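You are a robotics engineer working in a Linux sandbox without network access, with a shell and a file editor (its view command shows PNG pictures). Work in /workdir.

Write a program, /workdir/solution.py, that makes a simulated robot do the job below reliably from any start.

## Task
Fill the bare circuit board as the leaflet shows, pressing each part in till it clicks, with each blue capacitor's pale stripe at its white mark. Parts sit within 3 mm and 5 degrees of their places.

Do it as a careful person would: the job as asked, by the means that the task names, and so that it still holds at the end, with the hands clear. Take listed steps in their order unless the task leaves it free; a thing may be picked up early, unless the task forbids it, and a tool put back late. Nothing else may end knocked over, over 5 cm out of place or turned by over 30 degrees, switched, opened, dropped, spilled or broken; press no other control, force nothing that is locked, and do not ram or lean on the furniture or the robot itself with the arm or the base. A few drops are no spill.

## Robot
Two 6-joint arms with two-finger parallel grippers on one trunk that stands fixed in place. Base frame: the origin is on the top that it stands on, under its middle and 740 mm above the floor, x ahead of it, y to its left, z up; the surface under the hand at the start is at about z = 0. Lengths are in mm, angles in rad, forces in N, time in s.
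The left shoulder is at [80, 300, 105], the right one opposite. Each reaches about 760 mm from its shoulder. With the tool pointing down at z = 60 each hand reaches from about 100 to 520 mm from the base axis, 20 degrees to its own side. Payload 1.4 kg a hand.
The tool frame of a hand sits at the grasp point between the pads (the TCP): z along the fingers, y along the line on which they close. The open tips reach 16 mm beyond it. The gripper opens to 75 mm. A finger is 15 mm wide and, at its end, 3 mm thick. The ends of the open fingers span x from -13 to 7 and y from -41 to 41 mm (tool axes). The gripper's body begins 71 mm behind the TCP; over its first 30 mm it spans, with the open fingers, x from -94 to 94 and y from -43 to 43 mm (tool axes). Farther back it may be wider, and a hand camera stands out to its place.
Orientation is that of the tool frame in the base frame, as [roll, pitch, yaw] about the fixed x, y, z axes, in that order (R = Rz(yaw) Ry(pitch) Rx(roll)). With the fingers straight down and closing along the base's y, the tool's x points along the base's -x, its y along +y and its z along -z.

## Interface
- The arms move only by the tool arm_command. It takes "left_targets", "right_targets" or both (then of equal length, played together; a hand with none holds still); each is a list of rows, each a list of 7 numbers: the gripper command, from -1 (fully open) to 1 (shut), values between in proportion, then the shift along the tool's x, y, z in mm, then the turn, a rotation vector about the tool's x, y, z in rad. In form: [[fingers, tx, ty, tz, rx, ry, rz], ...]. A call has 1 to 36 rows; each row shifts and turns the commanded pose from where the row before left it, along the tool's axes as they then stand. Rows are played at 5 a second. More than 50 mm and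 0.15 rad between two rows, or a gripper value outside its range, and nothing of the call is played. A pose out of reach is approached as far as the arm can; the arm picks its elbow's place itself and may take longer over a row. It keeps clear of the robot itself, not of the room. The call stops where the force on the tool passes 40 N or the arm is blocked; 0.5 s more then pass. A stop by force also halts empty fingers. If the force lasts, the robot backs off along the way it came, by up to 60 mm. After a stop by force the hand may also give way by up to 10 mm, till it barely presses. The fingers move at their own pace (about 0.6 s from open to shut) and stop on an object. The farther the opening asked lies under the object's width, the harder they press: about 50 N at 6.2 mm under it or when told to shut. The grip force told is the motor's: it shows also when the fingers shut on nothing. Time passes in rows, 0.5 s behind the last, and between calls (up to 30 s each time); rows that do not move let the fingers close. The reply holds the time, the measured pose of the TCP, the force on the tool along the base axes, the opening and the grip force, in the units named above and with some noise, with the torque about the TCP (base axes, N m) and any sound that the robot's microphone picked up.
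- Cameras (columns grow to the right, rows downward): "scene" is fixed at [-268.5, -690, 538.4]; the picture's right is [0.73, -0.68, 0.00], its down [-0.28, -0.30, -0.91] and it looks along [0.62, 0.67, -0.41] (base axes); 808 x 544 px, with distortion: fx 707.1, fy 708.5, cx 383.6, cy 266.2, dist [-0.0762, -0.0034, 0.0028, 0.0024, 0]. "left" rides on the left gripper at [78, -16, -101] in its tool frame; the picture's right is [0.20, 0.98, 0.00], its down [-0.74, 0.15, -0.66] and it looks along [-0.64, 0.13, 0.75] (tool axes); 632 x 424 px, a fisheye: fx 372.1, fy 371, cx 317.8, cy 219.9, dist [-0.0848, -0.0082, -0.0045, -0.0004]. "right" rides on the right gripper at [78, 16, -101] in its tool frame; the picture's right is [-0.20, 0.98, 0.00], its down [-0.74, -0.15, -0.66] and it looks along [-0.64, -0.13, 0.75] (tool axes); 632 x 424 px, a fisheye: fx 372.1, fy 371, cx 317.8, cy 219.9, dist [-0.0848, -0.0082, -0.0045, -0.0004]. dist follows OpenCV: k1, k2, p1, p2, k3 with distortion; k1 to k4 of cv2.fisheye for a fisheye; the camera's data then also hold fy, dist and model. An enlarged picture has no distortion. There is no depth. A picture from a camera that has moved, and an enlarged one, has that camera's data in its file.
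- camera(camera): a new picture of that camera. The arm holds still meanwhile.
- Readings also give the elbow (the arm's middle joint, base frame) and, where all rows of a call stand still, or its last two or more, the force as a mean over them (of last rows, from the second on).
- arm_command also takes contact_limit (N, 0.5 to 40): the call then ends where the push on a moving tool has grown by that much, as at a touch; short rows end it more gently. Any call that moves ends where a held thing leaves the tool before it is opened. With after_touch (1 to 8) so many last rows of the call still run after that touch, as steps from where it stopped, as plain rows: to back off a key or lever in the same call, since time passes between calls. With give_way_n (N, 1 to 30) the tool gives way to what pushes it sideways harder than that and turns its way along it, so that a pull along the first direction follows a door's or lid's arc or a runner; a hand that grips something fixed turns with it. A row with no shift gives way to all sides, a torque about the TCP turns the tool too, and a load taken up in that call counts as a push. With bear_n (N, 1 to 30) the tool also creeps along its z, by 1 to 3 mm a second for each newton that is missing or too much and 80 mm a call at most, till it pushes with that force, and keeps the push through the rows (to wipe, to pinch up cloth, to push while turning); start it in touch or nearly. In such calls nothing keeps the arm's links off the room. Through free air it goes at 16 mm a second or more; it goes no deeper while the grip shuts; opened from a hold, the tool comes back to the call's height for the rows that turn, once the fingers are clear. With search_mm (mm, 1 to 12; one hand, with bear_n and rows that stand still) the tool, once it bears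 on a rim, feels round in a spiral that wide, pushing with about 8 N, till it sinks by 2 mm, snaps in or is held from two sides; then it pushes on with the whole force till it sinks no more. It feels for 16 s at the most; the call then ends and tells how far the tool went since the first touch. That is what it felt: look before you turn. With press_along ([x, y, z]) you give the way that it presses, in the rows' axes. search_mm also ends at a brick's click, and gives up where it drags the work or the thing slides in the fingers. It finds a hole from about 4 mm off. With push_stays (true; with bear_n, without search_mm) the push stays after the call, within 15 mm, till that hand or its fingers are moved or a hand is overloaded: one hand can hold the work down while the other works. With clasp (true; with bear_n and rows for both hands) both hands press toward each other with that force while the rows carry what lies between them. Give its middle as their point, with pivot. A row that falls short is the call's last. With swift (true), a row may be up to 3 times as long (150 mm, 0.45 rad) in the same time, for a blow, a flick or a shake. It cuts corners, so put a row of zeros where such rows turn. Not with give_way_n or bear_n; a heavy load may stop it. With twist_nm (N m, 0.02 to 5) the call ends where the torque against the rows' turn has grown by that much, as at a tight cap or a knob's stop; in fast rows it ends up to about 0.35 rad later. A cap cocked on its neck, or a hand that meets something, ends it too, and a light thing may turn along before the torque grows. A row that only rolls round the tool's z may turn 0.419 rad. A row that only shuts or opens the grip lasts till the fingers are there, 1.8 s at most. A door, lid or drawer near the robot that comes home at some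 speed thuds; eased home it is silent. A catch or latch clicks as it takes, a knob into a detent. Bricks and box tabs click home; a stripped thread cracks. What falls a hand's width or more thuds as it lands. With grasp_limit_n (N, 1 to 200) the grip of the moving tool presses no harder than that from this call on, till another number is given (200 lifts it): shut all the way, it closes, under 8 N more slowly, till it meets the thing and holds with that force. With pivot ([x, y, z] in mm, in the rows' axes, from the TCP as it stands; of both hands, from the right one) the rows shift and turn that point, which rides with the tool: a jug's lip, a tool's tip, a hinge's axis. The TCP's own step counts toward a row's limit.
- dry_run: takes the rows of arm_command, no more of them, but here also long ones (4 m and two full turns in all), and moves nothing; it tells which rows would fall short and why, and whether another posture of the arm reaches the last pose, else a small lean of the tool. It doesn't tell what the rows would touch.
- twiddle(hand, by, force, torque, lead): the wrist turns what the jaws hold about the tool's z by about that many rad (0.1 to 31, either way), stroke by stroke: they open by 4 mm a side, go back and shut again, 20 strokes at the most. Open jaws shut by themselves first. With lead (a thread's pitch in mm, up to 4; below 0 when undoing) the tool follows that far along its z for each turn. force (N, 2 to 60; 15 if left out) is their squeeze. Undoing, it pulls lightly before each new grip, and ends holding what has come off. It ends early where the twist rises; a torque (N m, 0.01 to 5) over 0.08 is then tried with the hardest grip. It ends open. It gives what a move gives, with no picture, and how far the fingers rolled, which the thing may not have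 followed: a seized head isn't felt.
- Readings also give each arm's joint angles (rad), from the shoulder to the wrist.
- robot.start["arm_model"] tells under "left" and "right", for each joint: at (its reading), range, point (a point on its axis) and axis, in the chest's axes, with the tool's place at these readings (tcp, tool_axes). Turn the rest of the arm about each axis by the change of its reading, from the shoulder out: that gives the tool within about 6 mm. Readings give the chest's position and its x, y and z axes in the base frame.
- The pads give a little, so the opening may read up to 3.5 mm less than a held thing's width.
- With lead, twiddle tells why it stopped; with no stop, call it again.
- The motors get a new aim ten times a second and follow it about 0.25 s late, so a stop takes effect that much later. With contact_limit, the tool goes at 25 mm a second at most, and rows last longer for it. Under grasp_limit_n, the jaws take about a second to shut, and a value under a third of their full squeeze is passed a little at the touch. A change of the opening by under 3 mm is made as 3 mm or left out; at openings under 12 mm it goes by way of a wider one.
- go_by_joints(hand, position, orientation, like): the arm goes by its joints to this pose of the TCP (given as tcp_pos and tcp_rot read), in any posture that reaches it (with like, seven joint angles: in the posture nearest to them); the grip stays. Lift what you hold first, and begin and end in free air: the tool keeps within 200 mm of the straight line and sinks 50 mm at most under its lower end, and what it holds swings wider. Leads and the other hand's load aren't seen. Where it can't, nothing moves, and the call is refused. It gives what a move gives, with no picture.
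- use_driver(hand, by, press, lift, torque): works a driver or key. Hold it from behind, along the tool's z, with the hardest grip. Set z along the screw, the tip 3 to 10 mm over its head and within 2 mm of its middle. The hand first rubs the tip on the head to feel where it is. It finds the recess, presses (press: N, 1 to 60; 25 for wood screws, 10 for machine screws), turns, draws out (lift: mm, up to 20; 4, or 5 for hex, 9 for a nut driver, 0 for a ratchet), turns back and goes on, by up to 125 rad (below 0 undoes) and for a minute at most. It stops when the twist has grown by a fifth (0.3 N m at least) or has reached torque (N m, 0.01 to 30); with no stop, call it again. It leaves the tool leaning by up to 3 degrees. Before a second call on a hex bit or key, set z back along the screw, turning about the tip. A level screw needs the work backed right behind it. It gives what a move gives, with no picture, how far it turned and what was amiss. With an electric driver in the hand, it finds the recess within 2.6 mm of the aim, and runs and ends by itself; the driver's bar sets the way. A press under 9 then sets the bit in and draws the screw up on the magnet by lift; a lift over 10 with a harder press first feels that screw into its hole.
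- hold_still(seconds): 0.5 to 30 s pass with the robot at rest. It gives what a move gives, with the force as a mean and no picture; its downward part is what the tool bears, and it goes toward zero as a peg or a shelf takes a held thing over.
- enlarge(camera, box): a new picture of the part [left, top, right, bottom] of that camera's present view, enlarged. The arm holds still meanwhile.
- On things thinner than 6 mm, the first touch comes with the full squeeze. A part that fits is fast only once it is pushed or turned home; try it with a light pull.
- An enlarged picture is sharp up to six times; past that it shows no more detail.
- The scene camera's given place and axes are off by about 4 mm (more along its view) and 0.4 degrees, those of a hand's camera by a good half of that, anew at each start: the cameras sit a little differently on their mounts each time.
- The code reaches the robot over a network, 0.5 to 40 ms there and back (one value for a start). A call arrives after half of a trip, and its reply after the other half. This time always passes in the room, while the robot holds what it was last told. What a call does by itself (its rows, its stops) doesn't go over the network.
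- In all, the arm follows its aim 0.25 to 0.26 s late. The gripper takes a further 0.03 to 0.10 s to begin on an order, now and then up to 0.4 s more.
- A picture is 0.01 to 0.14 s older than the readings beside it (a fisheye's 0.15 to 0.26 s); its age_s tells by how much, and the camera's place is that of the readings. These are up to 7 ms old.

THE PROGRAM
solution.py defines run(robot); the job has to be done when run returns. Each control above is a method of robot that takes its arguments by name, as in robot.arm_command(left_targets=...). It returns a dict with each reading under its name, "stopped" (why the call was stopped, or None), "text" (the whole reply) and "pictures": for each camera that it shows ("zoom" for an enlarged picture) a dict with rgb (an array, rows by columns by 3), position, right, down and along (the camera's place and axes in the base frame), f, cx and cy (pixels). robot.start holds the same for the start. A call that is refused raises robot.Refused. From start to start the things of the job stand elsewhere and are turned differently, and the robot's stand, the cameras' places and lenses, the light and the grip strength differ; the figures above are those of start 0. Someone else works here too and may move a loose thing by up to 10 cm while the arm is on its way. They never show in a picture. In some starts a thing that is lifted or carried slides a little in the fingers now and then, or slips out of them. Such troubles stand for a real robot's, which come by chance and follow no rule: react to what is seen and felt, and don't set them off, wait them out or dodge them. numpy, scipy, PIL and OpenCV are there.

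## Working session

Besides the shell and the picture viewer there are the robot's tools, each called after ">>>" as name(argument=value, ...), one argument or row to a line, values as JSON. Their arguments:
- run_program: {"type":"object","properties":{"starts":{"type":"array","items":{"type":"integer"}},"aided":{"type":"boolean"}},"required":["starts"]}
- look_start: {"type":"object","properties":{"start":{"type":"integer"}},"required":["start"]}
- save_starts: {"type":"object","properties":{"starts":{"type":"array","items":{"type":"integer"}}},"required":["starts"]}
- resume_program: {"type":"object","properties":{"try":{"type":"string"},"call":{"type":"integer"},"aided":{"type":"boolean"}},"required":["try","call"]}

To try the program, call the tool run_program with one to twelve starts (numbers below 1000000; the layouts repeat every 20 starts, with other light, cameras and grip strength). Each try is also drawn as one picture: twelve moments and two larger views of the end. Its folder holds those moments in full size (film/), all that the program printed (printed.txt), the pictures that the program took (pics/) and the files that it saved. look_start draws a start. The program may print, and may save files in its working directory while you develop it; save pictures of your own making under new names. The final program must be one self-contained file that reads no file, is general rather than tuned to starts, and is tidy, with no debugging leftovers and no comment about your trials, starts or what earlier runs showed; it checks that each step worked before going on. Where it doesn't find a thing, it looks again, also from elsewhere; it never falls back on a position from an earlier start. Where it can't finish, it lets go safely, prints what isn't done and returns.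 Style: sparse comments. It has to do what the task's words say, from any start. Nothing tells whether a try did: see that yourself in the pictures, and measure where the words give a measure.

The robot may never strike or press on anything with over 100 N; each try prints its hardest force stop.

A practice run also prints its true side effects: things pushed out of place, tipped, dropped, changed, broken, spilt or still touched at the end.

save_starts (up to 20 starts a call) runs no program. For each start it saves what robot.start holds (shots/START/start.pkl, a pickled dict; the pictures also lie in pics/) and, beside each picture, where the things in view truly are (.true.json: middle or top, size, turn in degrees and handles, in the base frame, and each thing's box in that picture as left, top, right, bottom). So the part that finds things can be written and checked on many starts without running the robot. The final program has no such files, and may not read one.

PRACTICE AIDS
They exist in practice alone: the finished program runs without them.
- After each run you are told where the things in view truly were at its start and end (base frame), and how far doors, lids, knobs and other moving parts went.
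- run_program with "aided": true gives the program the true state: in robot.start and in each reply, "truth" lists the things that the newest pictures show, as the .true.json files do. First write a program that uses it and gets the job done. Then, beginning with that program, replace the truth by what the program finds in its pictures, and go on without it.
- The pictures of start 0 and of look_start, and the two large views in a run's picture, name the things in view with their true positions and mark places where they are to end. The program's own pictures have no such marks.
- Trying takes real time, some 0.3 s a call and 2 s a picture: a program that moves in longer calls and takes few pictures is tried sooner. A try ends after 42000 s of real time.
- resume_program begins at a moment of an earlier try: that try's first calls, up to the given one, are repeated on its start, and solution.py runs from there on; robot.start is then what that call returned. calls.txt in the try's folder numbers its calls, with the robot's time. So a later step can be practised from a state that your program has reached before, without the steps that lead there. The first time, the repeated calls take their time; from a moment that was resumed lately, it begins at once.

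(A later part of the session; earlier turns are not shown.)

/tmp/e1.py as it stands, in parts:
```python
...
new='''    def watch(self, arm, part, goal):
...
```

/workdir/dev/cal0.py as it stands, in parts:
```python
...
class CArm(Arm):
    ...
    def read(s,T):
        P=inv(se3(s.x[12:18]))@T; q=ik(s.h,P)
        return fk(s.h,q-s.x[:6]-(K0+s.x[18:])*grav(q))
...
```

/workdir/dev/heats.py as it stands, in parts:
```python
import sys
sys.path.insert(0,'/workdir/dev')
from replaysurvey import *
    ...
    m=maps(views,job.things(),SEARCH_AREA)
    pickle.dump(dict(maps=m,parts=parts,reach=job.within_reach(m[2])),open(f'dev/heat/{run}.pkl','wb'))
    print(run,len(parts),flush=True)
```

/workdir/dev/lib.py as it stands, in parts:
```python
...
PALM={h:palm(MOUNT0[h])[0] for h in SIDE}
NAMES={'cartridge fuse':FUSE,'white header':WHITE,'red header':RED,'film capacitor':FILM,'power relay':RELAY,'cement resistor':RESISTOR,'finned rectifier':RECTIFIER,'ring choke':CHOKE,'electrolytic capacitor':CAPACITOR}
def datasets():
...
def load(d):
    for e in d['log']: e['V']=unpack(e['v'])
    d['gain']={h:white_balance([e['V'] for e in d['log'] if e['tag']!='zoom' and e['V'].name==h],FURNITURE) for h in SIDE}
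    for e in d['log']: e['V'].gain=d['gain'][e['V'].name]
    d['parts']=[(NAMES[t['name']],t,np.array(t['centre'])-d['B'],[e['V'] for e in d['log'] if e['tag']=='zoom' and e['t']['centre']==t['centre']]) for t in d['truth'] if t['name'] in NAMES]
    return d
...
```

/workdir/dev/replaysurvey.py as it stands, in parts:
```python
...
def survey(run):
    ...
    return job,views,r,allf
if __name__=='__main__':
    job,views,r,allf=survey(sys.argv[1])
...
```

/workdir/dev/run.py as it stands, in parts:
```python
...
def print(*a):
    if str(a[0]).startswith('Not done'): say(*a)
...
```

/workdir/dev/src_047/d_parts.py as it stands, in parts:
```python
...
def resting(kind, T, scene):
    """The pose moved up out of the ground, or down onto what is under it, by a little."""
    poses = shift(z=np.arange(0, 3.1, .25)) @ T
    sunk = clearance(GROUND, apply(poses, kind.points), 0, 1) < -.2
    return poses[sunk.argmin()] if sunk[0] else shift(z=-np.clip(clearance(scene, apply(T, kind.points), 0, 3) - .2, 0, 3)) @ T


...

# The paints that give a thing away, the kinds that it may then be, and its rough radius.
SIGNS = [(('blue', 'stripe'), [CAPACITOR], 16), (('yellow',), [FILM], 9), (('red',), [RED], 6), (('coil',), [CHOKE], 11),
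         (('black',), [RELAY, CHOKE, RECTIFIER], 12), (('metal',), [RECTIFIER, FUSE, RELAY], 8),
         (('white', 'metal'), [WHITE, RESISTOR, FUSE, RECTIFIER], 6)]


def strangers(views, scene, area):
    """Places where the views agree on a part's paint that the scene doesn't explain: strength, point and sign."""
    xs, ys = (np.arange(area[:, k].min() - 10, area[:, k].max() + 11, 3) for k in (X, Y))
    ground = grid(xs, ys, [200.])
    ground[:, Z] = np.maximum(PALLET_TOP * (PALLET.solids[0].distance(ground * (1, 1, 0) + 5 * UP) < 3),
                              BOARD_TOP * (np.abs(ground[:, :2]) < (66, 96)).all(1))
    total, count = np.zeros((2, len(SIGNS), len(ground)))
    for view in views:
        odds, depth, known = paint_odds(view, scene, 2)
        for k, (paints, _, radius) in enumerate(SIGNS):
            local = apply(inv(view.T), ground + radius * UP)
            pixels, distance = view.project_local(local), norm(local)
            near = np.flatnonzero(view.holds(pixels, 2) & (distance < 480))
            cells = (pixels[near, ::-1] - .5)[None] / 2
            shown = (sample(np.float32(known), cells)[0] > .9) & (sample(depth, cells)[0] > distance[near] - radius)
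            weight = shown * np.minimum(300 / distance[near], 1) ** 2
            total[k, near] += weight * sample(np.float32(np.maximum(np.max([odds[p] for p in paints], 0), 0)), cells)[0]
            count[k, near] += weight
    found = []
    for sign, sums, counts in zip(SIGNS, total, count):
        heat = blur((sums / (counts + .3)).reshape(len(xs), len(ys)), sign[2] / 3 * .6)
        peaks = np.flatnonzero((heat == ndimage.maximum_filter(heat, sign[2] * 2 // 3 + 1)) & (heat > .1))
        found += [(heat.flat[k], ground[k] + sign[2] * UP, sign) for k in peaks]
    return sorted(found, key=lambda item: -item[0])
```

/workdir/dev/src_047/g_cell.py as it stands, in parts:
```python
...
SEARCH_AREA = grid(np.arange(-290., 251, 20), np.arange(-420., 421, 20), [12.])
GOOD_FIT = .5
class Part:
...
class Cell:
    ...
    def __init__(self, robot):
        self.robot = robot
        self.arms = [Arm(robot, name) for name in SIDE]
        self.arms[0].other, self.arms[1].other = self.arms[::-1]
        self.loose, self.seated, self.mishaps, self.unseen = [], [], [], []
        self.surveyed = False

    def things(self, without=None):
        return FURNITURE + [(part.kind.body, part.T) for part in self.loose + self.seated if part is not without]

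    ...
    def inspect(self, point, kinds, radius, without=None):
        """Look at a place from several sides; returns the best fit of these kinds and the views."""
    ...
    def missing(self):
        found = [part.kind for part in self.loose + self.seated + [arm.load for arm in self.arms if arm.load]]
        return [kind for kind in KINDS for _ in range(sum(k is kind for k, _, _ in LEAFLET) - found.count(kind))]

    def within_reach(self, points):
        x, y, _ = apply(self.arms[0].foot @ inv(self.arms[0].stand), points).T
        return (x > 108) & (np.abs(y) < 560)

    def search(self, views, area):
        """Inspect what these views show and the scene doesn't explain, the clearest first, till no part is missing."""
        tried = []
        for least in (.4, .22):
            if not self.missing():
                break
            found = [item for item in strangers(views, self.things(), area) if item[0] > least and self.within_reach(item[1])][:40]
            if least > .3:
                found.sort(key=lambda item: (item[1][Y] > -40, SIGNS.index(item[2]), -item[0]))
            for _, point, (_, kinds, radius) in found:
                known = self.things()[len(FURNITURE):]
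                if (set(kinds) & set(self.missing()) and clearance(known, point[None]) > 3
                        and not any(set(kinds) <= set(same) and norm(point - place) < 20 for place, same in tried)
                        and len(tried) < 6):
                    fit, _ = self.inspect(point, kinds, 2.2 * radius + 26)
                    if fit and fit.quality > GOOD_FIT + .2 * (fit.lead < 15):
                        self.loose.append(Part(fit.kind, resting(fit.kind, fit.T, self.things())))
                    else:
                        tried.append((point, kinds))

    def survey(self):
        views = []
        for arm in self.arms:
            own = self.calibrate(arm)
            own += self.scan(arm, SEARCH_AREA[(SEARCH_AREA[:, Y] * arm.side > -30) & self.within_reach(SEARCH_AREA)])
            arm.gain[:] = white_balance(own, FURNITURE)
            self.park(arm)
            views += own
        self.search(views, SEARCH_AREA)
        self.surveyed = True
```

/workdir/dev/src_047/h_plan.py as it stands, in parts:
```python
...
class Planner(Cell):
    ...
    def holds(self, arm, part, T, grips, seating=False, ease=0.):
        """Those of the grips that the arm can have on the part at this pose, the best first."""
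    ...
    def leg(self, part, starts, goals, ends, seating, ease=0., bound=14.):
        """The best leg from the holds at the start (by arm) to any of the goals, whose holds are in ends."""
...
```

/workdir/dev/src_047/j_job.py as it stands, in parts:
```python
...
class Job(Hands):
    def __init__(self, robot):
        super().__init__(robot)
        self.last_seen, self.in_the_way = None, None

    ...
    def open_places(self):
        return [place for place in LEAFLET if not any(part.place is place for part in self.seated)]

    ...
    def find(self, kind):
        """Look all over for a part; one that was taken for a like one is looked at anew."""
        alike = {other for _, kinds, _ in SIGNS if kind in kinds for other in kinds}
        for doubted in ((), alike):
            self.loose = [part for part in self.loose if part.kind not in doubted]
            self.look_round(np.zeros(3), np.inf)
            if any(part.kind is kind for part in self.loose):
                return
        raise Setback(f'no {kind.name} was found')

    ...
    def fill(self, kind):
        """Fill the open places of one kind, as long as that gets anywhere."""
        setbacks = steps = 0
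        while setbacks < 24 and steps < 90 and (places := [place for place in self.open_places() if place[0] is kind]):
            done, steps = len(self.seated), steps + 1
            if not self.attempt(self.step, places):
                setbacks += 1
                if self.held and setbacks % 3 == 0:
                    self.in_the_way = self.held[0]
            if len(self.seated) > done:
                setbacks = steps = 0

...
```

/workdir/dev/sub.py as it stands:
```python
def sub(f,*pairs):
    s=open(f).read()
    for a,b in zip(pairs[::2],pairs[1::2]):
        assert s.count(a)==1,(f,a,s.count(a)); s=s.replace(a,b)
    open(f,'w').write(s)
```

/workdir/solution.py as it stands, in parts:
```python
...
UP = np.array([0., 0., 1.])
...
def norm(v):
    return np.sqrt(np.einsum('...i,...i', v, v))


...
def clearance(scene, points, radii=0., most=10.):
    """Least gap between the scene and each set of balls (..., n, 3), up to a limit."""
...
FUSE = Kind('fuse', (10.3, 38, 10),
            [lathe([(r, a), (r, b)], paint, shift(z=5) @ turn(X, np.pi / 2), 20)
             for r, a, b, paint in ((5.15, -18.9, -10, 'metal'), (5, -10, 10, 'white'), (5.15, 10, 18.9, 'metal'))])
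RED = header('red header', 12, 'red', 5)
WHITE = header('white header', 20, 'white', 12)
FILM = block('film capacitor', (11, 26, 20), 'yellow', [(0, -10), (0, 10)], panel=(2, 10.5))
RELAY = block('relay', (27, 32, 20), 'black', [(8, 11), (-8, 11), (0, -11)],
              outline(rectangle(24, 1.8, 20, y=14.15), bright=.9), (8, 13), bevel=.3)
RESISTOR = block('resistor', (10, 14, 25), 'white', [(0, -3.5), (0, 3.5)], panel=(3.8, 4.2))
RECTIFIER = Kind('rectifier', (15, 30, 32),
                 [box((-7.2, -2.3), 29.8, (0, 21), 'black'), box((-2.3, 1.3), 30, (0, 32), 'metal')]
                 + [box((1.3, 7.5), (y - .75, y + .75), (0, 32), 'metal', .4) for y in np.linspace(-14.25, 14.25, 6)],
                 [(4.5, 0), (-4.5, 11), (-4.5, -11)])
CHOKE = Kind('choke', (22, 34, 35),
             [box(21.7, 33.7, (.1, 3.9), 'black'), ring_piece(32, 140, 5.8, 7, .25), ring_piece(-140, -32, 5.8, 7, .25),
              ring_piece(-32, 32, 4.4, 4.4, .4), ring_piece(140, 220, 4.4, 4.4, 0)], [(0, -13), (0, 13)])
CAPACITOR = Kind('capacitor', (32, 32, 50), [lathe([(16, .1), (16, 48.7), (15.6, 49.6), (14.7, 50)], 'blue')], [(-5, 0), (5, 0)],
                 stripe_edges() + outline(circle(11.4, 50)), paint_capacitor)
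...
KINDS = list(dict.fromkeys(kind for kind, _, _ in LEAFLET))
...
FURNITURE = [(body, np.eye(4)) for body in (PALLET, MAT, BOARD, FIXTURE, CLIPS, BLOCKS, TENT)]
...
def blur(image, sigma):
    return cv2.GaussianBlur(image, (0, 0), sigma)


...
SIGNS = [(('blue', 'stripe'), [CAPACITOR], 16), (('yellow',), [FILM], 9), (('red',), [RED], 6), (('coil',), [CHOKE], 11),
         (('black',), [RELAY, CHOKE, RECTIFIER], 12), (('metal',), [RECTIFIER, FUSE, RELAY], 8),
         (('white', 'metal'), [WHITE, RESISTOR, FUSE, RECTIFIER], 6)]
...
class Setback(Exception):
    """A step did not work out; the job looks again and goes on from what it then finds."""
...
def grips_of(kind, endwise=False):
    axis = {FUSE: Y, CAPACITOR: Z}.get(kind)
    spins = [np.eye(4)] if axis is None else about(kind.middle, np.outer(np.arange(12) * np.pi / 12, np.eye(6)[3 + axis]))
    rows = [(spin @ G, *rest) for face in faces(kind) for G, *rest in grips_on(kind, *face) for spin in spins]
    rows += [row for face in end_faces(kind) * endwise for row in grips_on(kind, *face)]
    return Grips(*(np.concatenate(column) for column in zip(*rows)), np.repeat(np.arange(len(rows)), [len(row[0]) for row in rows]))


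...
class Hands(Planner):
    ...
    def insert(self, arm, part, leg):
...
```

```bash
cd /workdir && cat > dev/leads.py <<'E'
import sys,pickle,glob
sys.path.insert(0,'/workdir')
from solution import *
np.set_printoptions(precision=2,suppress=True,linewidth=220)
NAME={'cartridge fuse':FUSE,'white header':WHITE,'red header':RED,'film capacitor':FILM,'power relay':RELAY,'cement resistor':RESISTOR,'finned rectifier':RECTIFIER,'ring choke':CHOKE,'electrolytic capacitor':CAPACITOR}
def leads(d,mode):
    xs,ys,ground,total,count=d['maps']; found=[]
    for sign,sums,counts in zip(SIGNS,total,count):
        raw=(sums/(counts+.3)).reshape(len(xs),len(ys))
        heat=blur(raw,sign[2]/3*.6)
        if mode=='open':
            heat=heat-ndimage.grey_opening(heat,int(sign[2]*1.5)+4)
        elif mode=='openn':
            b=ndimage.grey_opening(heat,int(sign[2]*1.5)+4); heat=(heat-b)/(1-b)
        elif mode=='pct':
            b=ndimage.percentile_filter(heat,35,25); heat=(heat-b)/(1-b)
        elif mode=='med':
            b=cv2.medianBlur(np.uint8(255*raw),21+sign[2]//2*2)/256; heat=(heat-b)/(1-b)
        peaks=np.flatnonzero((heat==ndimage.maximum_filter(heat,sign[2]*2//3+1))&(heat>.1))
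        found+=[(heat.flat[k],ground[k]+sign[2]*UP,sign) for k in peaks if d['reach'][k]]
    return sorted(found,key=lambda i:-i[0])
if __name__=='__main__':
  for mode in sys.argv[1:]:
    print('==',mode); per={k:[] for k in KINDS}; fal=[]
    for f in sorted(glob.glob('dev/heat/*.pkl')):
        d=pickle.load(open(f,'rb')); L=leads(d,mode); P=[(NAME[n],p) for n,p in d['parts']]
        for k,p in P: per[k].append(max([s for s,q,g in L if k in g[1] and norm((p-q)[:2])<k.size.max()/2+6],default=0))
        false=[(s,SIGNS.index(g)) for s,q,g in L if all(norm((p-q)[:2])>k.size.max()/2+6 for k,p in P)]
        print(f[-7:-4],len(P),'false>.4: %d >.22: %d'%(sum(s>.4 for s,_ in false),sum(s>.22 for s,_ in false)),' '.join('%.2f/%d'%x for x in false[:4]))
    for k in KINDS: print(k.name,np.sort(per[k])[:6],np.median(per[k]).round(2))
E
python dev/leads.py none med
```

```text
== none
303 14 false>.4: 5 >.22: 69 0.52/6 0.45/5 0.43/6 0.43/6
306 14 false>.4: 0 >.22: 40 0.31/5 0.30/6 0.29/6 0.28/6
308 13 false>.4: 1 >.22: 37 0.55/6 0.32/6 0.30/6 0.29/6
311 14 false>.4: 0 >.22: 43 0.32/6 0.30/6 0.29/6 0.28/6
314 14 false>.4: 0 >.22: 37 0.29/6 0.27/6 0.27/6 0.27/6
319 14 false>.4: 0 >.22: 41 0.33/6 0.32/6 0.31/6 0.27/5
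300 14 false>.4: 2 >.22: 59 0.53/6 0.48/5 0.34/6 0.34/6
304 14 false>.4: 0 >.22: 57 0.38/6 0.34/5 0.30/6 0.29/6
307 14 false>.4: 2 >.22: 44 0.48/6 0.45/6 0.40/5 0.38/5
312 14 false>.4: 0 >.22: 45 0.32/6 0.29/6 0.29/6 0.28/6
315 14 false>.4: 0 >.22: 46 0.35/6 0.34/6 0.29/6 0.29/5
318 13 false>.4: 1 >.22: 44 0.61/2 0.35/6 0.29/6 0.28/5
301 14 false>.4: 1 >.22: 33 0.42/6 0.34/5 0.30/6 0.29/6
302 13 false>.4: 1 >.22: 42 0.75/6 0.38/6 0.33/6 0.33/6
305 14 false>.4: 0 >.22: 38 0.33/6 0.30/6 0.30/6 0.30/6
309 14 false>.4: 2 >.22: 67 0.46/6 0.41/5 0.38/6 0.34/6
310 14 false>.4: 0 >.22: 42 0.31/6 0.31/6 0.30/6 0.29/6
313 14 false>.4: 13 >.22: 67 0.55/6 0.52/6 0.52/6 0.50/6
316 14 false>.4: 3 >.22: 59 0.43/6 0.42/6 0.41/6 0.38/6
317 14 false>.4: 0 >.22: 53 0.32/6 0.29/6 0.28/6 0.28/6
fuse [0.71 0.71 0.72 0.72 0.73 0.73] 0.75
red header [0.61 0.62 0.7  0.73 0.74 0.74] 0.75
white header [0.63 0.74 0.84 0.85 0.85 0.85] 0.86
film capacitor [0.57 0.58 0.62 0.73 0.73 0.74] 0.79
relay [0.57 0.58 0.63 0.63 0.66 0.68] 0.72
resistor [0.72 0.76 0.79 0.81 0.82 0.83] 0.87
rectifier [0.55 0.68 0.74 0.76 0.77 0.79] 0.8
choke [0.38 0.38 0.43 0.44 0.44 0.45] 0.47
capacitor [0.39 0.44 0.55 0.61 0.63 0.7 ] 0.8
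== med
303 14 false>.4: 3 >.22: 63 0.51/6 0.44/5 0.43/6 0.39/6
306 14 false>.4: 0 >.22: 36 0.31/5 0.28/6 0.28/6 0.27/6
308 13 false>.4: 1 >.22: 33 0.53/6 0.32/6 0.29/6 0.28/6
311 14 false>.4: 0 >.22: 37 0.32/6 0.30/6 0.29/6 0.28/6
314 14 false>.4: 0 >.22: 28 0.28/6 0.27/6 0.27/6 0.27/6
319 14 false>.4: 0 >.22: 37 0.33/6 0.31/6 0.31/6 0.26/6
300 14 false>.4: 2 >.22: 55 0.50/6 0.45/5 0.34/6 0.33/6
304 14 false>.4: 0 >.22: 53 0.32/6 0.30/6 0.29/6 0.29/5
307 14 false>.4: 2 >.22: 37 0.48/6 0.44/6 0.39/5 0.37/5
312 14 false>.4: 0 >.22: 41 0.32/6 0.29/6 0.28/6 0.28/5
315 14 false>.4: 0 >.22: 42 0.35/6 0.33/6 0.29/5 0.29/6
318 13 false>.4: 1 >.22: 42 0.61/2 0.34/6 0.29/6 0.28/5
301 14 false>.4: 0 >.22: 34 0.40/6 0.32/5 0.30/6 0.29/6
302 13 false>.4: 1 >.22: 38 0.75/6 0.38/6 0.31/6 0.30/6
305 14 false>.4: 0 >.22: 33 0.31/6 0.30/6 0.29/6 0.29/6
309 14 false>.4: 2 >.22: 58 0.45/6 0.40/5 0.38/6 0.34/6
310 14 false>.4: 0 >.22: 40 0.31/6 0.30/6 0.30/6 0.29/6
313 14 false>.4: 13 >.22: 61 0.54/6 0.52/6 0.51/6 0.50/6
316 14 false>.4: 2 >.22: 59 0.42/6 0.41/6 0.39/6 0.36/6
317 14 false>.4: 0 >.22: 45 0.32/6 0.29/6 0.28/6 0.27/6
fuse [0.71 0.71 0.72 0.72 0.72 0.73] 0.74
red header [0.61 0.62 0.7  0.73 0.74 0.74] 0.75
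white header [0.63 0.74 0.84 0.85 0.85 0.85] 0.86
film capacitor [0.57 0.58 0.62 0.73 0.73 0.74] 0.79
relay [0.56 0.57 0.63 0.63 0.66 0.68] 0.71
resistor [0.7  0.76 0.79 0.81 0.81 0.83] 0.87
rectifier [0.54 0.68 0.74 0.75 0.77 0.78] 0.79
choke [0.38 0.38 0.43 0.44 0.44 0.45] 0.47
capacitor [0.38 0.39 0.52 0.59 0.63 0.7 ] 0.79
```

```bash
cd /workdir && grep -n "strangers\|SIGNS\|\.search(\|look_round" src/*.py; cat > dev/leads2.py <<'E'
import sys; sys.path.insert(0,'/workdir/dev')
from leads import *
F={i:[] for i in range(7)}; T={i:[] for i in range(7)}
for f in sorted(glob.glob('dev/heat/*.pkl')):
    d=pickle.load(open(f,'rb')); L=leads(d,'none'); P=[(NAME[n],p) for n,p in d['parts']]
    if len(P)<14: continue
    for s,q,g in L:
        if all(norm((p-q)[:2])>k.size.max()/2+6 for k,p in P): F[SIGNS.index(g)].append(s)
    for k,p in P:
        for i,g in enumerate(SIGNS):
            if k in g[1]: T[i].append((k.name,max([s for s,q,h in L if h is g and norm((p-q)[:2])<k.size.max()/2+6],default=0)))
for i in range(7):
    print(SIGNS[i][0],'false n',len(F[i]),np.sort(F[i])[::-1][:8])
    for n in {n for n,_ in T[i]}: v=np.sort([s for m,s in T[i] if m==n]); print('     true',n,v[:5],np.median(v).round(2))
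E
python dev/leads2.py
```

```text
src/d_parts.py:262:SIGNS = [(('blue', 'stripe'), [CAPACITOR], 16), (('yellow',), [FILM], 9), (('red',), [RED], 6), (('coil',), [CHOKE], 11),
src/d_parts.py:267:def strangers(views, scene, area):
src/d_parts.py:273:    total, count = np.zeros((2, len(SIGNS), len(ground)))
src/d_parts.py:276:        for k, (paints, _, radius) in enumerate(SIGNS):
src/d_parts.py:286:    for sign, sums, counts in zip(SIGNS, total, count):
src/e_arm.py:92:        self.clicks += bool(re.search('heard.*(snap|click)', reply.get('text', '')))
src/e_arm.py:214:            short = re.search(r'out of reach\D*(\d*)', reply['text'])
src/g_cell.py:187:            found = [item for item in strangers(views, self.things(), area) if item[0] > least and self.within_reach(item[1])][:40]
src/g_cell.py:189:                found.sort(key=lambda item: (item[1][Y] > -40, SIGNS.index(item[2]), -item[0]))
src/g_cell.py:209:        self.search(views, SEARCH_AREA)
src/j_job.py:29:    def look_round(self, centre, radius):
src/j_job.py:38:            self.search(views, area)
src/j_job.py:45:                self.look_round(near, radius)
src/j_job.py:49:        alike = {other for _, kinds, _ in SIGNS if kind in kinds for other in kinds}
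src/j_job.py:52:            self.look_round(np.zeros(3), np.inf)
('blue', 'stripe') false n 0 []
     true capacitor [0.44 0.55 0.61 0.63 0.7 ] 0.8
('yellow',) false n 0 []
     true film capacitor [0.57 0.58 0.62 0.73 0.73] 0.78
('red',) false n 0 []
     true red header [0.61 0.62 0.73 0.74 0.74] 0.75
('coil',) false n 0 []
     true choke [0.38 0.38 0.4  0.41 0.43] 0.46
('black',) false n 164 [0.23 0.19 0.19 0.18 0.17 0.17 0.17 0.17]
     true relay [0.57 0.58 0.63 0.66 0.68] 0.72
     true rectifier [0.43 0.45 0.46 0.52 0.53] 0.57
     true choke [0.28 0.29 0.3  0.33 0.34] 0.37
('metal',) false n 792 [0.48 0.47 0.45 0.44 0.44 0.41 0.41 0.41]
     true relay [0.2  0.21 0.27 0.37 0.45] 0.53
     true rectifier [0.5  0.73 0.73 0.74 0.76] 0.79
     true fuse [0.44 0.46 0.46 0.47 0.48] 0.5
('white', 'metal') false n 1369 [0.55 0.53 0.52 0.52 0.52 0.5  0.49 0.48]
     true resistor [0.72 0.76 0.79 0.81 0.82] 0.87
     true white header [0.74 0.84 0.85 0.85 0.85] 0.86
     true fuse [0.71 0.72 0.72 0.73 0.73] 0.75
     true rectifier [0.55 0.74 0.76 0.77 0.79] 0.8
```

```bash
cd /workdir && python - <<'E'
exec(open('dev/sub.py').read())
sub('src/d_parts.py',
'''# The paints that give a thing away, the kinds that it may then be, and its rough radius.
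SIGNS = [(('blue', 'stripe'), [CAPACITOR], 16), (('yellow',), [FILM], 9), (('red',), [RED], 6), (('coil',), [CHOKE], 11),
         (('black',), [RELAY, CHOKE, RECTIFIER], 12), (('metal',), [RECTIFIER, FUSE, RELAY], 8),
         (('white', 'metal'), [WHITE, RESISTOR, FUSE, RECTIFIER], 6)]
''','''# The paints that give a thing away, the kinds that it may then be, its rough radius, and the strength that is clearly no mere shadow.
SIGNS = [(('blue', 'stripe'), [CAPACITOR], 16, .35), (('yellow',), [FILM], 9, .35), (('red',), [RED], 6, .35),
         (('coil',), [CHOKE], 11, .33), (('black',), [RELAY, CHOKE, RECTIFIER], 12, .4), (('metal',), [RECTIFIER, FUSE, RELAY], 8, .55),
         (('white', 'metal'), [WHITE, RESISTOR, FUSE, RECTIFIER], 6, .6)]
''',
'''doesn't explain: strength, point and sign."""''','''doesn't explain: strength (over 1 is clear), point and sign."""''',
'for k, (paints, _, radius) in enumerate(SIGNS)','for k, (paints, _, radius, _) in enumerate(SIGNS)',
'''        heat = blur((sums / (counts + .3)).reshape(len(xs), len(ys)), sign[2] / 3 * .6)
        peaks = np.flatnonzero((heat == ndimage.maximum_filter(heat, sign[2] * 2 // 3 + 1)) & (heat > .1))
        found += [(heat.flat[k], ground[k] + sign[2] * UP, sign) for k in peaks]
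    return sorted(found, key=lambda item: -item[0])
''','''        radius, clear = sign[2:]
        heat = blur((sums / (counts + .3)).reshape(len(xs), len(ys)), radius / 5) / clear
        peaks = np.flatnonzero((heat == ndimage.maximum_filter(heat, radius * 2 // 3 + 1)) & (heat > .4))
        found += [(heat.flat[k], ground[k] + radius * UP, sign) for k in peaks]
    return found
''')
s=open('src/g_cell.py').read()
a,b=s.index('    def search(self'),s.index('    def survey(self')
s=s[:a]+'''    def times_in_vain(self, point, kinds, since=0):
        return sum(set(kinds) <= set(same) and norm(point - place) < 20 for place, same in self.in_vain[since:])

    def leads(self, views, area):
        """What these views show and the scene doesn't explain, the strongest first; each inspection in vain weakens a lead."""
        found = [(strength * .8 ** self.times_in_vain(point, sign[1]), point, sign)
                 for strength, point, sign in (strangers(views, self.things(), area) if self.missing() else []) if self.within_reach(point)]
        return sorted(found, key=lambda lead: -lead[0])

    def search(self, views, area):
        """Till no part is missing, inspect all the clear leads, one side after the other, and then a few faint ones."""
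        def follow(lead):
            _, point, (_, kinds, radius, _) = lead
            if (set(kinds) & set(self.missing()) and clearance(self.things()[len(FURNITURE):], point[None]) > 3
                    and not self.times_in_vain(point, kinds, earlier)):
                fit, _ = self.inspect(point, kinds, 2.2 * radius + 26)
                if fit and fit.quality > GOOD_FIT + .2 * (fit.lead < 15):
                    self.loose.append(Part(fit.kind, resting(fit.kind, fit.T, self.things())))
                else:
                    self.in_vain.append((point, kinds))

        earlier = len(self.in_vain)
        clear = [lead for lead in self.leads(views, area)[:40] if lead[0] > 1]
        for lead in sorted(clear, key=lambda lead: (lead[1][Y] > -40, SIGNS.index(lead[2]))):
            follow(lead)
        most = len(self.in_vain) + 6
        for lead in self.leads(views, area):
            if len(self.in_vain) < most:
                follow(lead)

'''+s[b:]
open('src/g_cell.py','w').write(s)
sub('src/g_cell.py','self.loose, self.seated, self.mishaps, self.unseen = [], [], [], []','self.loose, self.seated, self.mishaps, self.unseen, self.in_vain = [], [], [], [], []')
sub('src/j_job.py','for _, kinds, _ in SIGNS','for _, kinds, *_ in SIGNS',
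'self.last_seen, self.in_the_way = None, None','self.last_seen, self.in_the_way, self.vain_searches = None, None, 0',
'''        raise Setback(f'no {kind.name} was found')''','''        self.vain_searches += 1
        raise Setback(f'no {kind.name} was found')''',
'''        setbacks = steps = 0
        while setbacks < 24 and steps < 90 and (places := [place for place in self.open_places() if place[0] is kind]):
''','''        setbacks = steps = self.vain_searches = 0
        while (setbacks < 24 and steps < 90 and self.vain_searches < 5
               and (places := [place for place in self.open_places() if place[0] is kind])):
''')
E
./build.sh && python -c "import solution" && awk '{ if (length($0)>m) m=length($0) } END {print m}' solution.py dev/final_047.py && awk 'length($0)>140' solution.py
cat > dev/simsearch.py <<'E'
import sys; sys.path.insert(0,'/workdir/dev')
from replaysurvey import *
from leads import NAME
cv2.setNumThreads(1)
for run in sys.argv[1:]:
    job,views,r,allf=survey(run)
    P=[(NAME[n],p) for n,p in pickle.load(open(f'dev/heat/{run}.pkl','rb'))['parts']]
    L=[l for l in job.leads(views,SEARCH_AREA) if l[0]>1]
    un=[k.name for k,p in P if not any(k in g[1] and norm((p-q)[:2])<k.size.max()/2+6 for s,q,g in L)]
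    false=[(round(float(s),2),SIGNS.index(g)) for s,q,g in L if not any(k in g[1] and norm((p-q)[:2])<k.size.max()/2+6 for k,p in P)]
    print(run,len(P),'clear',len(L),'parts without clear lead',un,'false/other',false,flush=True)
E
export OMP_NUM_THREADS=1 OPENBLAS_NUM_THREADS=1; ls runs | grep '^04[78]\|^05[01]' | xargs -n 5 -P 2 python dev/simsearch.py
```

```text
155
            first = self.leg(part, holds, rests, lambda arm: [(T, self.holds(arm, part, T, grips_of(kind))) for T in rests if len(rests) < 2], False, ease)
        """The lying part's pose as the hand over it sees it. One that is hard to see from there is believed once it was found twice more."""
047_start319 14 clear 19 parts without clear lead [] false/other []
047_start303 14 clear 19 parts without clear lead [] false/other [(1.39, 5), (1.24, 4)]
048_start300 14 clear 19 parts without clear lead [] false/other [(1.06, 4)]
047_start306 14 clear 18 parts without clear lead [] false/other [(1.32, 5)]
048_start304 14 clear 21 parts without clear lead [] false/other [(1.23, 4), (1.07, 6)]
047_start308 13 clear 18 parts without clear lead [] false/other []
048_start307 14 clear 19 parts without clear lead [] false/other []
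047_start311 14 clear 19 parts without clear lead [] false/other [(1.2, 5)]
048_start312 14 clear 18 parts without clear lead [] false/other []
047_start314 14 clear 20 parts without clear lead [] false/other []
048_start315 14 clear 18 parts without clear lead [] false/other []
050_start309 14 clear 20 parts without clear lead [] false/other [(1.09, 4)]
048_start318 13 clear 19 parts without clear lead [] false/other [(1.74, 2), (1.24, 4), (1.18, 5)]
051_start310 14 clear 19 parts without clear lead [] false/other [(1.18, 5)]
050_start301 14 clear 20 parts without clear lead [] false/other [(1.09, 6)]
051_start313 14 clear 17 parts without clear lead [] false/other [(1.12, 5), (1.05, 6)]
050_start302 13 clear 17 parts without clear lead [] false/other [(1.24, 6), (1.11, 4)]
051_start316 14 clear 19 parts without clear lead [] false/other []
050_start305 14 clear 18 parts without clear lead [] false/other []
051_start317 14 clear 17 parts without clear lead [] false/other []
```

```bash
cd /workdir && python - <<'E'
exec(open('dev/sub.py').read())
sub('src/h_plan.py',
'''            first = self.leg(part, holds, rests, lambda arm: [(T, self.holds(arm, part, T, grips_of(kind))) for T in rests if len(rests) < 2], False, ease)
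''','''            first = self.leg(part, holds, rests,
                             lambda arm: [(T, self.holds(arm, part, T, grips_of(kind))) for T in rests if len(rests) < 2], False, ease)
''')
sub('src/i_hands.py','One that is hard to see from there is believed once it was found twice more.','One that is hard to see from there has to be found twice more.')
E
./build.sh && python -c "import solution" && diff dev/final_047.py solution.py | grep -c '^[<>]' && cp solution.py dev/final_052.py && cp -r src dev/src_052
```

```text
84
```

>>> run_program(
  starts=[313,433,422,405,418,401],
)

```text
start 313: the program ran to its end; ended at 2175 s after 1164 calls; force stops 0; side effects: none; picture: runs/054_start313/film.png
truly, at the start (base frame, mm): cartridge fuse middle [125.0, -171.0, 5.0], turned 56.0 degrees; white header middle [428.0, 244.0, 10.0], turned -70.0 degrees; red header middle [162.0, -117.0, 20.0], turned 70.0 degrees; film capacitor middle [280.0, 172.0, 21.0], turned -138.0 degrees; film capacitor middle [346.0, -351.0, 21.0], turned -148.0 degrees; power relay middle [203.0, 162.0, 28.0], turned -29.0 degrees; cement resistor middle [381.0, 214.0, 20.0], turned -65.0 degrees; cement resistor middle [403.0, 48.0, 20.0], turned 76.0 degrees; finned rectifier middle [363.0, -298.0, 33.0], turned -61.0 degrees; ring choke middle [380.0, -214.0, 25.0], turned -117.0 degrees; electrolytic capacitor middle [383.0, 169.0, 31.0], turned -90.0 degrees; electrolytic capacitor middle [459.0, 118.0, 30.0], turned -81.0 degrees; electrolytic capacitor middle [478.0, -171.0, 31.0], turned -53.0 degrees; electrolytic capacitor middle [404.0, -279.0, 31.0], turned -61.0 degrees; bare board middle [353.0, -70.0, 38.0], turned -90.0 degrees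; board kit pallet middle [443.0, -70.0, 20.0], turned -90.0 degrees
truly, at the end (base frame, mm): cartridge fuse middle [307.0, -82.0, 42.0], turned 90.0 degrees; white header middle [307.0, 8.0, 37.0], turned -90.0 degrees; film capacitor middle [349.0, -48.0, 41.0], turned 90.0 degrees; film capacitor middle [349.0, -88.0, 41.0], turned 90.0 degrees; power relay middle [349.0, -2.0, 41.0], turned -90.0 degrees; cement resistor middle [307.0, -20.0, 43.0], turned 90.0 degrees; cement resistor middle [307.0, -44.0, 43.0], turned 90.0 degrees; finned rectifier middle [308.0, -126.0, 47.0], turned -90.0 degrees; ring choke middle [348.0, -134.0, 49.0], turned -90.0 degrees; electrolytic capacitor middle [394.0, -91.0, 56.0], turned -90.0 degrees; electrolytic capacitor middle [394.0, -49.0, 56.0], turned -90.0 degrees; electrolytic capacitor middle [393.0, -133.0, 56.0], turned -90.0 degrees; electrolytic capacitor middle [394.0, -7.0, 56.0], turned -90.0 degrees; bare board middle [353.0, -70.0, 38.0], turned -90.0 degrees; leaflet middle [614.0, -70.0, 148.0], turned -90.0 degrees; board kit pallet middle [443.0, -70.0, 20.0], turned -90.0 degrees
the red header is not where it was
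the right arm stopped: stopped in row 10 (right hand): the held thing left the tool; the commanded pose is now the measured one
the left arm stopped: stopped in row 11 (left hand): the held thing left the tool; the commanded pose is now the measured one
the left arm stopped: stopped in row 6 (left hand): the held thing left the tool; the commanded pose is now the measured one
the right arm stopped: stopped in row 7 (right hand): the held thing left the tool; the commanded pose is now the measured one

start 433: the program ran to its end; ended at 1993 s after 1069 calls; force stops 0; side effects: none; picture: runs/054_start433/film.png
truly, at the start (base frame, mm): cartridge fuse middle [125.0, -171.0, 5.0], turned 56.0 degrees; white header middle [428.0, 244.0, 10.0], turned -70.0 degrees; red header middle [162.0, -117.0, 20.0], turned 70.0 degrees; film capacitor middle [280.0, 172.0, 21.0], turned -138.0 degrees; film capacitor middle [346.0, -351.0, 21.0], turned -148.0 degrees; power relay middle [203.0, 162.0, 28.0], turned -29.0 degrees; cement resistor middle [381.0, 214.0, 20.0], turned -65.0 degrees; cement resistor middle [403.0, 48.0, 20.0], turned 76.0 degrees; finned rectifier middle [363.0, -298.0, 33.0], turned -61.0 degrees; ring choke middle [380.0, -214.0, 25.0], turned -117.0 degrees; electrolytic capacitor middle [383.0, 169.0, 31.0], turned -90.0 degrees; electrolytic capacitor middle [459.0, 118.0, 30.0], turned -81.0 degrees; electrolytic capacitor middle [478.0, -171.0, 31.0], turned -53.0 degrees; electrolytic capacitor middle [404.0, -279.0, 31.0], turned -61.0 degrees; bare board middle [353.0, -70.0, 38.0], turned -90.0 degrees; board kit pallet middle [443.0, -70.0, 20.0], turned -90.0 degrees
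truly, at the end (base frame, mm): cartridge fuse middle [307.0, -82.0, 42.0], turned 90.0 degrees; white header middle [307.0, 8.0, 37.0], turned -90.0 degrees; red header middle [307.0, -154.0, 37.0], turned 90.0 degrees; film capacitor middle [349.0, -47.0, 41.0], turned -90.0 degrees; film capacitor middle [349.0, -87.0, 41.0], turned 90.0 degrees; power relay middle [349.0, -2.0, 41.0], turned -90.0 degrees; cement resistor middle [307.0, -20.0, 43.0], turned 90.0 degrees; cement resistor middle [307.0, -44.0, 43.0], turned -90.0 degrees; finned rectifier middle [309.0, -126.0, 47.0], turned -90.0 degrees; ring choke middle [349.0, -134.0, 49.0], turned -90.0 degrees; electrolytic capacitor middle [394.0, -91.0, 56.0], turned -90.0 degrees; electrolytic capacitor middle [394.0, -49.0, 56.0], turned -90.0 degrees; electrolytic capacitor middle [395.0, -7.0, 56.0], turned -90.0 degrees; electrolytic capacitor middle [394.0, -133.0, 56.0], turned -90.0 degrees; bare board middle [353.0, -70.0, 38.0], turned -90.0 degrees; leaflet middle [614.0, -70.0, 148.0], turned -90.0 degrees
the red header is not where it was
the left hand did not get hold of the red header
the left hand did not get hold of the red header
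the capacitor is not where it was

start 422: the program ran to its end; ended at 2161 s after 1122 calls; force stops 0; side effects: none; picture: runs/054_start422/film.png
truly, at the start (base frame, mm): cartridge fuse middle [414.0, -446.0, 5.0], turned -150.0 degrees; white header middle [468.0, 193.0, 10.0], turned 174.0 degrees; red header middle [573.0, -393.0, 20.0], turned 179.0 degrees; film capacitor middle [345.0, 124.0, 21.0], turned 127.0 degrees; film capacitor middle [323.0, -331.0, 21.0], turned 12.0 degrees; power relay middle [279.0, 5.0, 28.0], turned -65.0 degrees; cement resistor middle [535.0, 33.0, 20.0], turned 84.0 degrees; finned rectifier middle [244.0, -268.0, 23.0], turned 142.0 degrees; ring choke middle [301.0, -170.0, 25.0], turned 50.0 degrees; electrolytic capacitor middle [436.0, 142.0, 31.0], turned 72.0 degrees; electrolytic capacitor middle [505.0, 76.0, 31.0], turned 106.0 degrees; electrolytic capacitor middle [537.0, -281.0, 31.0], turned 20.0 degrees; electrolytic capacitor middle [488.0, -398.0, 31.0], turned 5.0 degrees; bare board middle [403.0, -120.0, 38.0], turned -90.0 degrees; board kit pallet middle [493.0, -120.0, 20.0], turned -90.0 degrees; leaflet middle [664.0, -120.0, 148.0], turned -90.0 degrees
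truly, at the end (base frame, mm): cartridge fuse middle [357.0, -133.0, 42.0], turned -90.0 degrees; white header middle [357.0, -43.0, 37.0], turned -90.0 degrees; red header middle [357.0, -205.0, 37.0], turned 91.0 degrees; film capacitor middle [399.0, -99.0, 41.0], turned -90.0 degrees; film capacitor middle [399.0, -138.0, 41.0], turned -90.0 degrees; power relay middle [399.0, -53.0, 41.0], turned -90.0 degrees; cement resistor middle [357.0, -71.0, 43.0], turned 90.0 degrees; cement resistor middle [357.0, -95.0, 43.0], turned -90.0 degrees; finned rectifier middle [358.0, -177.0, 47.0], turned -90.0 degrees; ring choke middle [399.0, -185.0, 49.0], turned -90.0 degrees; electrolytic capacitor middle [444.0, -58.0, 56.0], turned -90.0 degrees; electrolytic capacitor middle [443.0, -184.0, 56.0], turned -90.0 degrees; electrolytic capacitor middle [443.0, -142.0, 56.0], turned -90.0 degrees; electrolytic capacitor middle [443.0, -100.0, 56.0], turned -90.0 degrees; bare board middle [403.0, -121.0, 38.0], turned -90.0 degrees; board kit pallet middle [493.0, -120.0, 20.0], turned -90.0 degrees
the film capacitor has shifted in the fingers
there is no way to handle the resistor
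the capacitor has shifted in the fingers
the capacitor has shifted in the fingers
the left arm stopped: stopped in row 8 (left hand): the held thing left the tool; the commanded pose is now the measured one

start 405: the program ran to its end; ended at 1801 s after 982 calls; force stops 0; side effects: none; picture: runs/054_start405/film.png
truly, at the start (base frame, mm): cartridge fuse middle [486.0, -225.0, 20.0], turned -123.0 degrees; white header middle [192.0, 131.0, 20.0], turned 174.0 degrees; red header middle [300.0, 2.0, 20.0], turned -58.0 degrees; film capacitor middle [288.0, 132.0, 21.0], turned -164.0 degrees; film capacitor middle [321.0, -391.0, 21.0], turned -167.0 degrees; power relay middle [254.0, 63.0, 28.0], turned 23.0 degrees; cement resistor middle [373.0, 106.0, 20.0], turned -155.0 degrees; cement resistor middle [207.0, -72.0, 20.0], turned -144.0 degrees; finned rectifier middle [237.0, -162.0, 23.0], turned 42.0 degrees; ring choke middle [270.0, -353.0, 27.0], turned 171.0 degrees; electrolytic capacitor middle [426.0, 67.0, 30.0], turned 99.0 degrees; electrolytic capacitor middle [382.0, 4.0, 30.0], turned -6.0 degrees; electrolytic capacitor middle [376.0, -347.0, 30.0], turned 41.0 degrees; electrolytic capacitor middle [456.0, -391.0, 31.0], turned -50.0 degrees; bare board middle [353.0, -120.0, 38.0], turned -90.0 degrees; board kit pallet middle [443.0, -120.0, 20.0], turned -90.0 degrees
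truly, at the end (base frame, mm): cartridge fuse middle [307.0, -132.0, 42.0], turned -90.0 degrees; white header middle [307.0, -42.0, 37.0], turned 90.0 degrees; red header middle [307.0, -204.0, 37.0], turned 90.0 degrees; film capacitor middle [349.0, -99.0, 41.0], turned 90.0 degrees; film capacitor middle [349.0, -138.0, 41.0], turned 90.0 degrees; power relay middle [349.0, -52.0, 41.0], turned -90.0 degrees; cement resistor middle [307.0, -94.0, 43.0], turned 90.0 degrees; cement resistor middle [307.0, -71.0, 43.0], turned 90.0 degrees; finned rectifier middle [309.0, -176.0, 47.0], turned -90.0 degrees; ring choke middle [349.0, -184.0, 49.0], turned -90.0 degrees; electrolytic capacitor middle [394.0, -183.0, 56.0], turned -90.0 degrees; electrolytic capacitor middle [395.0, -99.0, 56.0], turned -90.0 degrees; electrolytic capacitor middle [395.0, -57.0, 56.0], turned -90.0 degrees; electrolytic capacitor middle [394.0, -141.0, 56.0], turned -90.0 degrees; bare board middle [353.0, -120.0, 38.0], turned -90.0 degrees; leaflet middle [614.0, -120.0, 148.0], turned -90.0 degrees
the left hand did not get hold of the capacitor

start 418: the program ran to its end; ended at 2007 s after 1141 calls; force stops 0; side effects: none; picture: runs/054_start418/film.png
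truly, at the start (base frame, mm): cartridge fuse middle [194.0, -310.0, 5.0], turned -124.0 degrees; white header middle [308.0, -143.0, 20.0], turned 175.0 degrees; film capacitor middle [444.0, 152.0, 21.0], turned -49.0 degrees; film capacitor middle [330.0, -267.0, 21.0], turned 76.0 degrees; power relay middle [274.0, 51.0, 28.0], turned -153.0 degrees; cement resistor middle [546.0, -43.0, 20.0], turned -8.0 degrees; cement resistor middle [219.0, 2.0, 20.0], turned 97.0 degrees; finned rectifier middle [298.0, -43.0, 23.0], turned 178.0 degrees; ring choke middle [164.0, -35.0, 10.0], turned -131.0 degrees; electrolytic capacitor middle [521.0, 149.0, 31.0], turned -25.0 degrees; electrolytic capacitor middle [537.0, -3.0, 31.0], turned -88.0 degrees; electrolytic capacitor middle [529.0, -209.0, 31.0], turned -70.0 degrees; electrolytic capacitor middle [465.0, -390.0, 23.0], turned -117.0 degrees; bare board middle [403.0, -70.0, 38.0], turned -90.0 degrees; board kit pallet middle [493.0, -70.0, 20.0], turned -90.0 degrees; leaflet middle [664.0, -70.0, 148.0], turned -90.0 degrees
truly, at the end (base frame, mm): cartridge fuse middle [357.0, -82.0, 42.0], turned 90.0 degrees; white header middle [357.0, 8.0, 37.0], turned 90.0 degrees; red header middle [357.0, -154.0, 37.0], turned 90.0 degrees; film capacitor middle [399.0, -88.0, 41.0], turned 90.0 degrees; film capacitor middle [399.0, -48.0, 41.0], turned 90.0 degrees; power relay middle [399.0, -2.0, 41.0], turned -90.0 degrees; cement resistor middle [357.0, -43.0, 43.0], turned -90.0 degrees; cement resistor middle [357.0, -20.0, 43.0], turned -90.0 degrees; finned rectifier middle [359.0, -126.0, 47.0], turned -90.0 degrees; ring choke middle [399.0, -134.0, 49.0], turned 90.0 degrees; electrolytic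 capacitor middle [444.0, -133.0, 56.0], turned -90.0 degrees; electrolytic capacitor middle [444.0, -91.0, 56.0], turned -90.0 degrees; electrolytic capacitor middle [444.0, -49.0, 56.0], turned -90.0 degrees; electrolytic capacitor middle [444.0, -7.0, 56.0], turned -90.0 degrees; bare board middle [403.0, -70.0, 38.0], turned -90.0 degrees; board kit pallet middle [493.0, -70.0, 20.0], turned -90.0 degrees
the left arm stopped: stopped in row 6 (left hand): the held thing left the tool; the commanded pose is now the measured one

start 401: the program ran to its end; ended at 1734 s after 972 calls; force stops 0; side effects: none; picture: runs/054_start401/film.png
truly, at the start (base frame, mm): cartridge fuse middle [188.0, -53.0, 20.0], turned -143.0 degrees; white header middle [237.0, 112.0, 20.0], turned -170.0 degrees; red header middle [297.0, 52.0, 20.0], turned -162.0 degrees; film capacitor middle [395.0, 202.0, 21.0], turned 65.0 degrees; film capacitor middle [271.0, -387.0, 13.0], turned -9.0 degrees; power relay middle [222.0, -134.0, 28.0], turned -91.0 degrees; cement resistor middle [365.0, 169.0, 20.0], turned -153.0 degrees; cement resistor middle [399.0, 239.0, 12.0], turned 5.0 degrees; finned rectifier middle [232.0, -189.0, 24.0], turned -17.0 degrees; ring choke middle [236.0, 14.0, 25.0], turned -71.0 degrees; electrolytic capacitor middle [438.0, 160.0, 45.0], turned -90.0 degrees; electrolytic capacitor middle [466.0, 36.0, 31.0], turned 104.0 degrees; electrolytic capacitor middle [438.0, -230.0, 45.0], turned -90.0 degrees; electrolytic capacitor middle [473.0, -325.0, 31.0], turned -2.0 degrees; bare board middle [353.0, -70.0, 38.0], turned -90.0 degrees; board kit pallet middle [443.0, -70.0, 20.0], turned -90.0 degrees
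truly, at the end (base frame, mm): cartridge fuse middle [307.0, -82.0, 42.0], turned -90.0 degrees; white header middle [307.0, 8.0, 37.0], turned 90.0 degrees; red header middle [307.0, -154.0, 37.0], turned 90.0 degrees; film capacitor middle [349.0, -88.0, 41.0], turned 90.0 degrees; film capacitor middle [349.0, -48.0, 41.0], turned 90.0 degrees; power relay middle [349.0, -2.0, 41.0], turned -90.0 degrees; cement resistor middle [307.0, -21.0, 43.0], turned 90.0 degrees; cement resistor middle [307.0, -44.0, 43.0], turned 90.0 degrees; finned rectifier middle [308.0, -126.0, 47.0], turned -90.0 degrees; ring choke middle [349.0, -134.0, 49.0], turned 89.0 degrees; electrolytic capacitor middle [394.0, -7.0, 56.0], turned -90.0 degrees; electrolytic capacitor middle [394.0, -133.0, 56.0], turned -90.0 degrees; electrolytic capacitor middle [394.0, -91.0, 56.0], turned -90.0 degrees; electrolytic capacitor middle [394.0, -49.0, 56.0], turned -90.0 degrees; bare board middle [353.0, -70.0, 38.0], turned -90.0 degrees; leaflet middle [614.0, -70.0, 148.0], turned -90.0 degrees
the choke is not where it was
```

```bash
cd /workdir; python - <<'E'
from PIL import Image, ImageDraw
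import glob,os
fs=sorted((f for f in glob.glob('runs/054_start313/pics/*.png') if 'zoom' not in f),key=lambda f:int(os.path.basename(f).split('_')[0]))[-4:]
out=Image.new('RGB',(1264,848))
for i,f in enumerate(fs):
    c=Image.open(f).convert('RGB'); ImageDraw.Draw(c).text((60,4),os.path.basename(f),fill=(255,0,0)); out.paste(c,(i%2*632,i//2*424))
out.save('dev/end_313.png')
E
```

```text
(no output)
```

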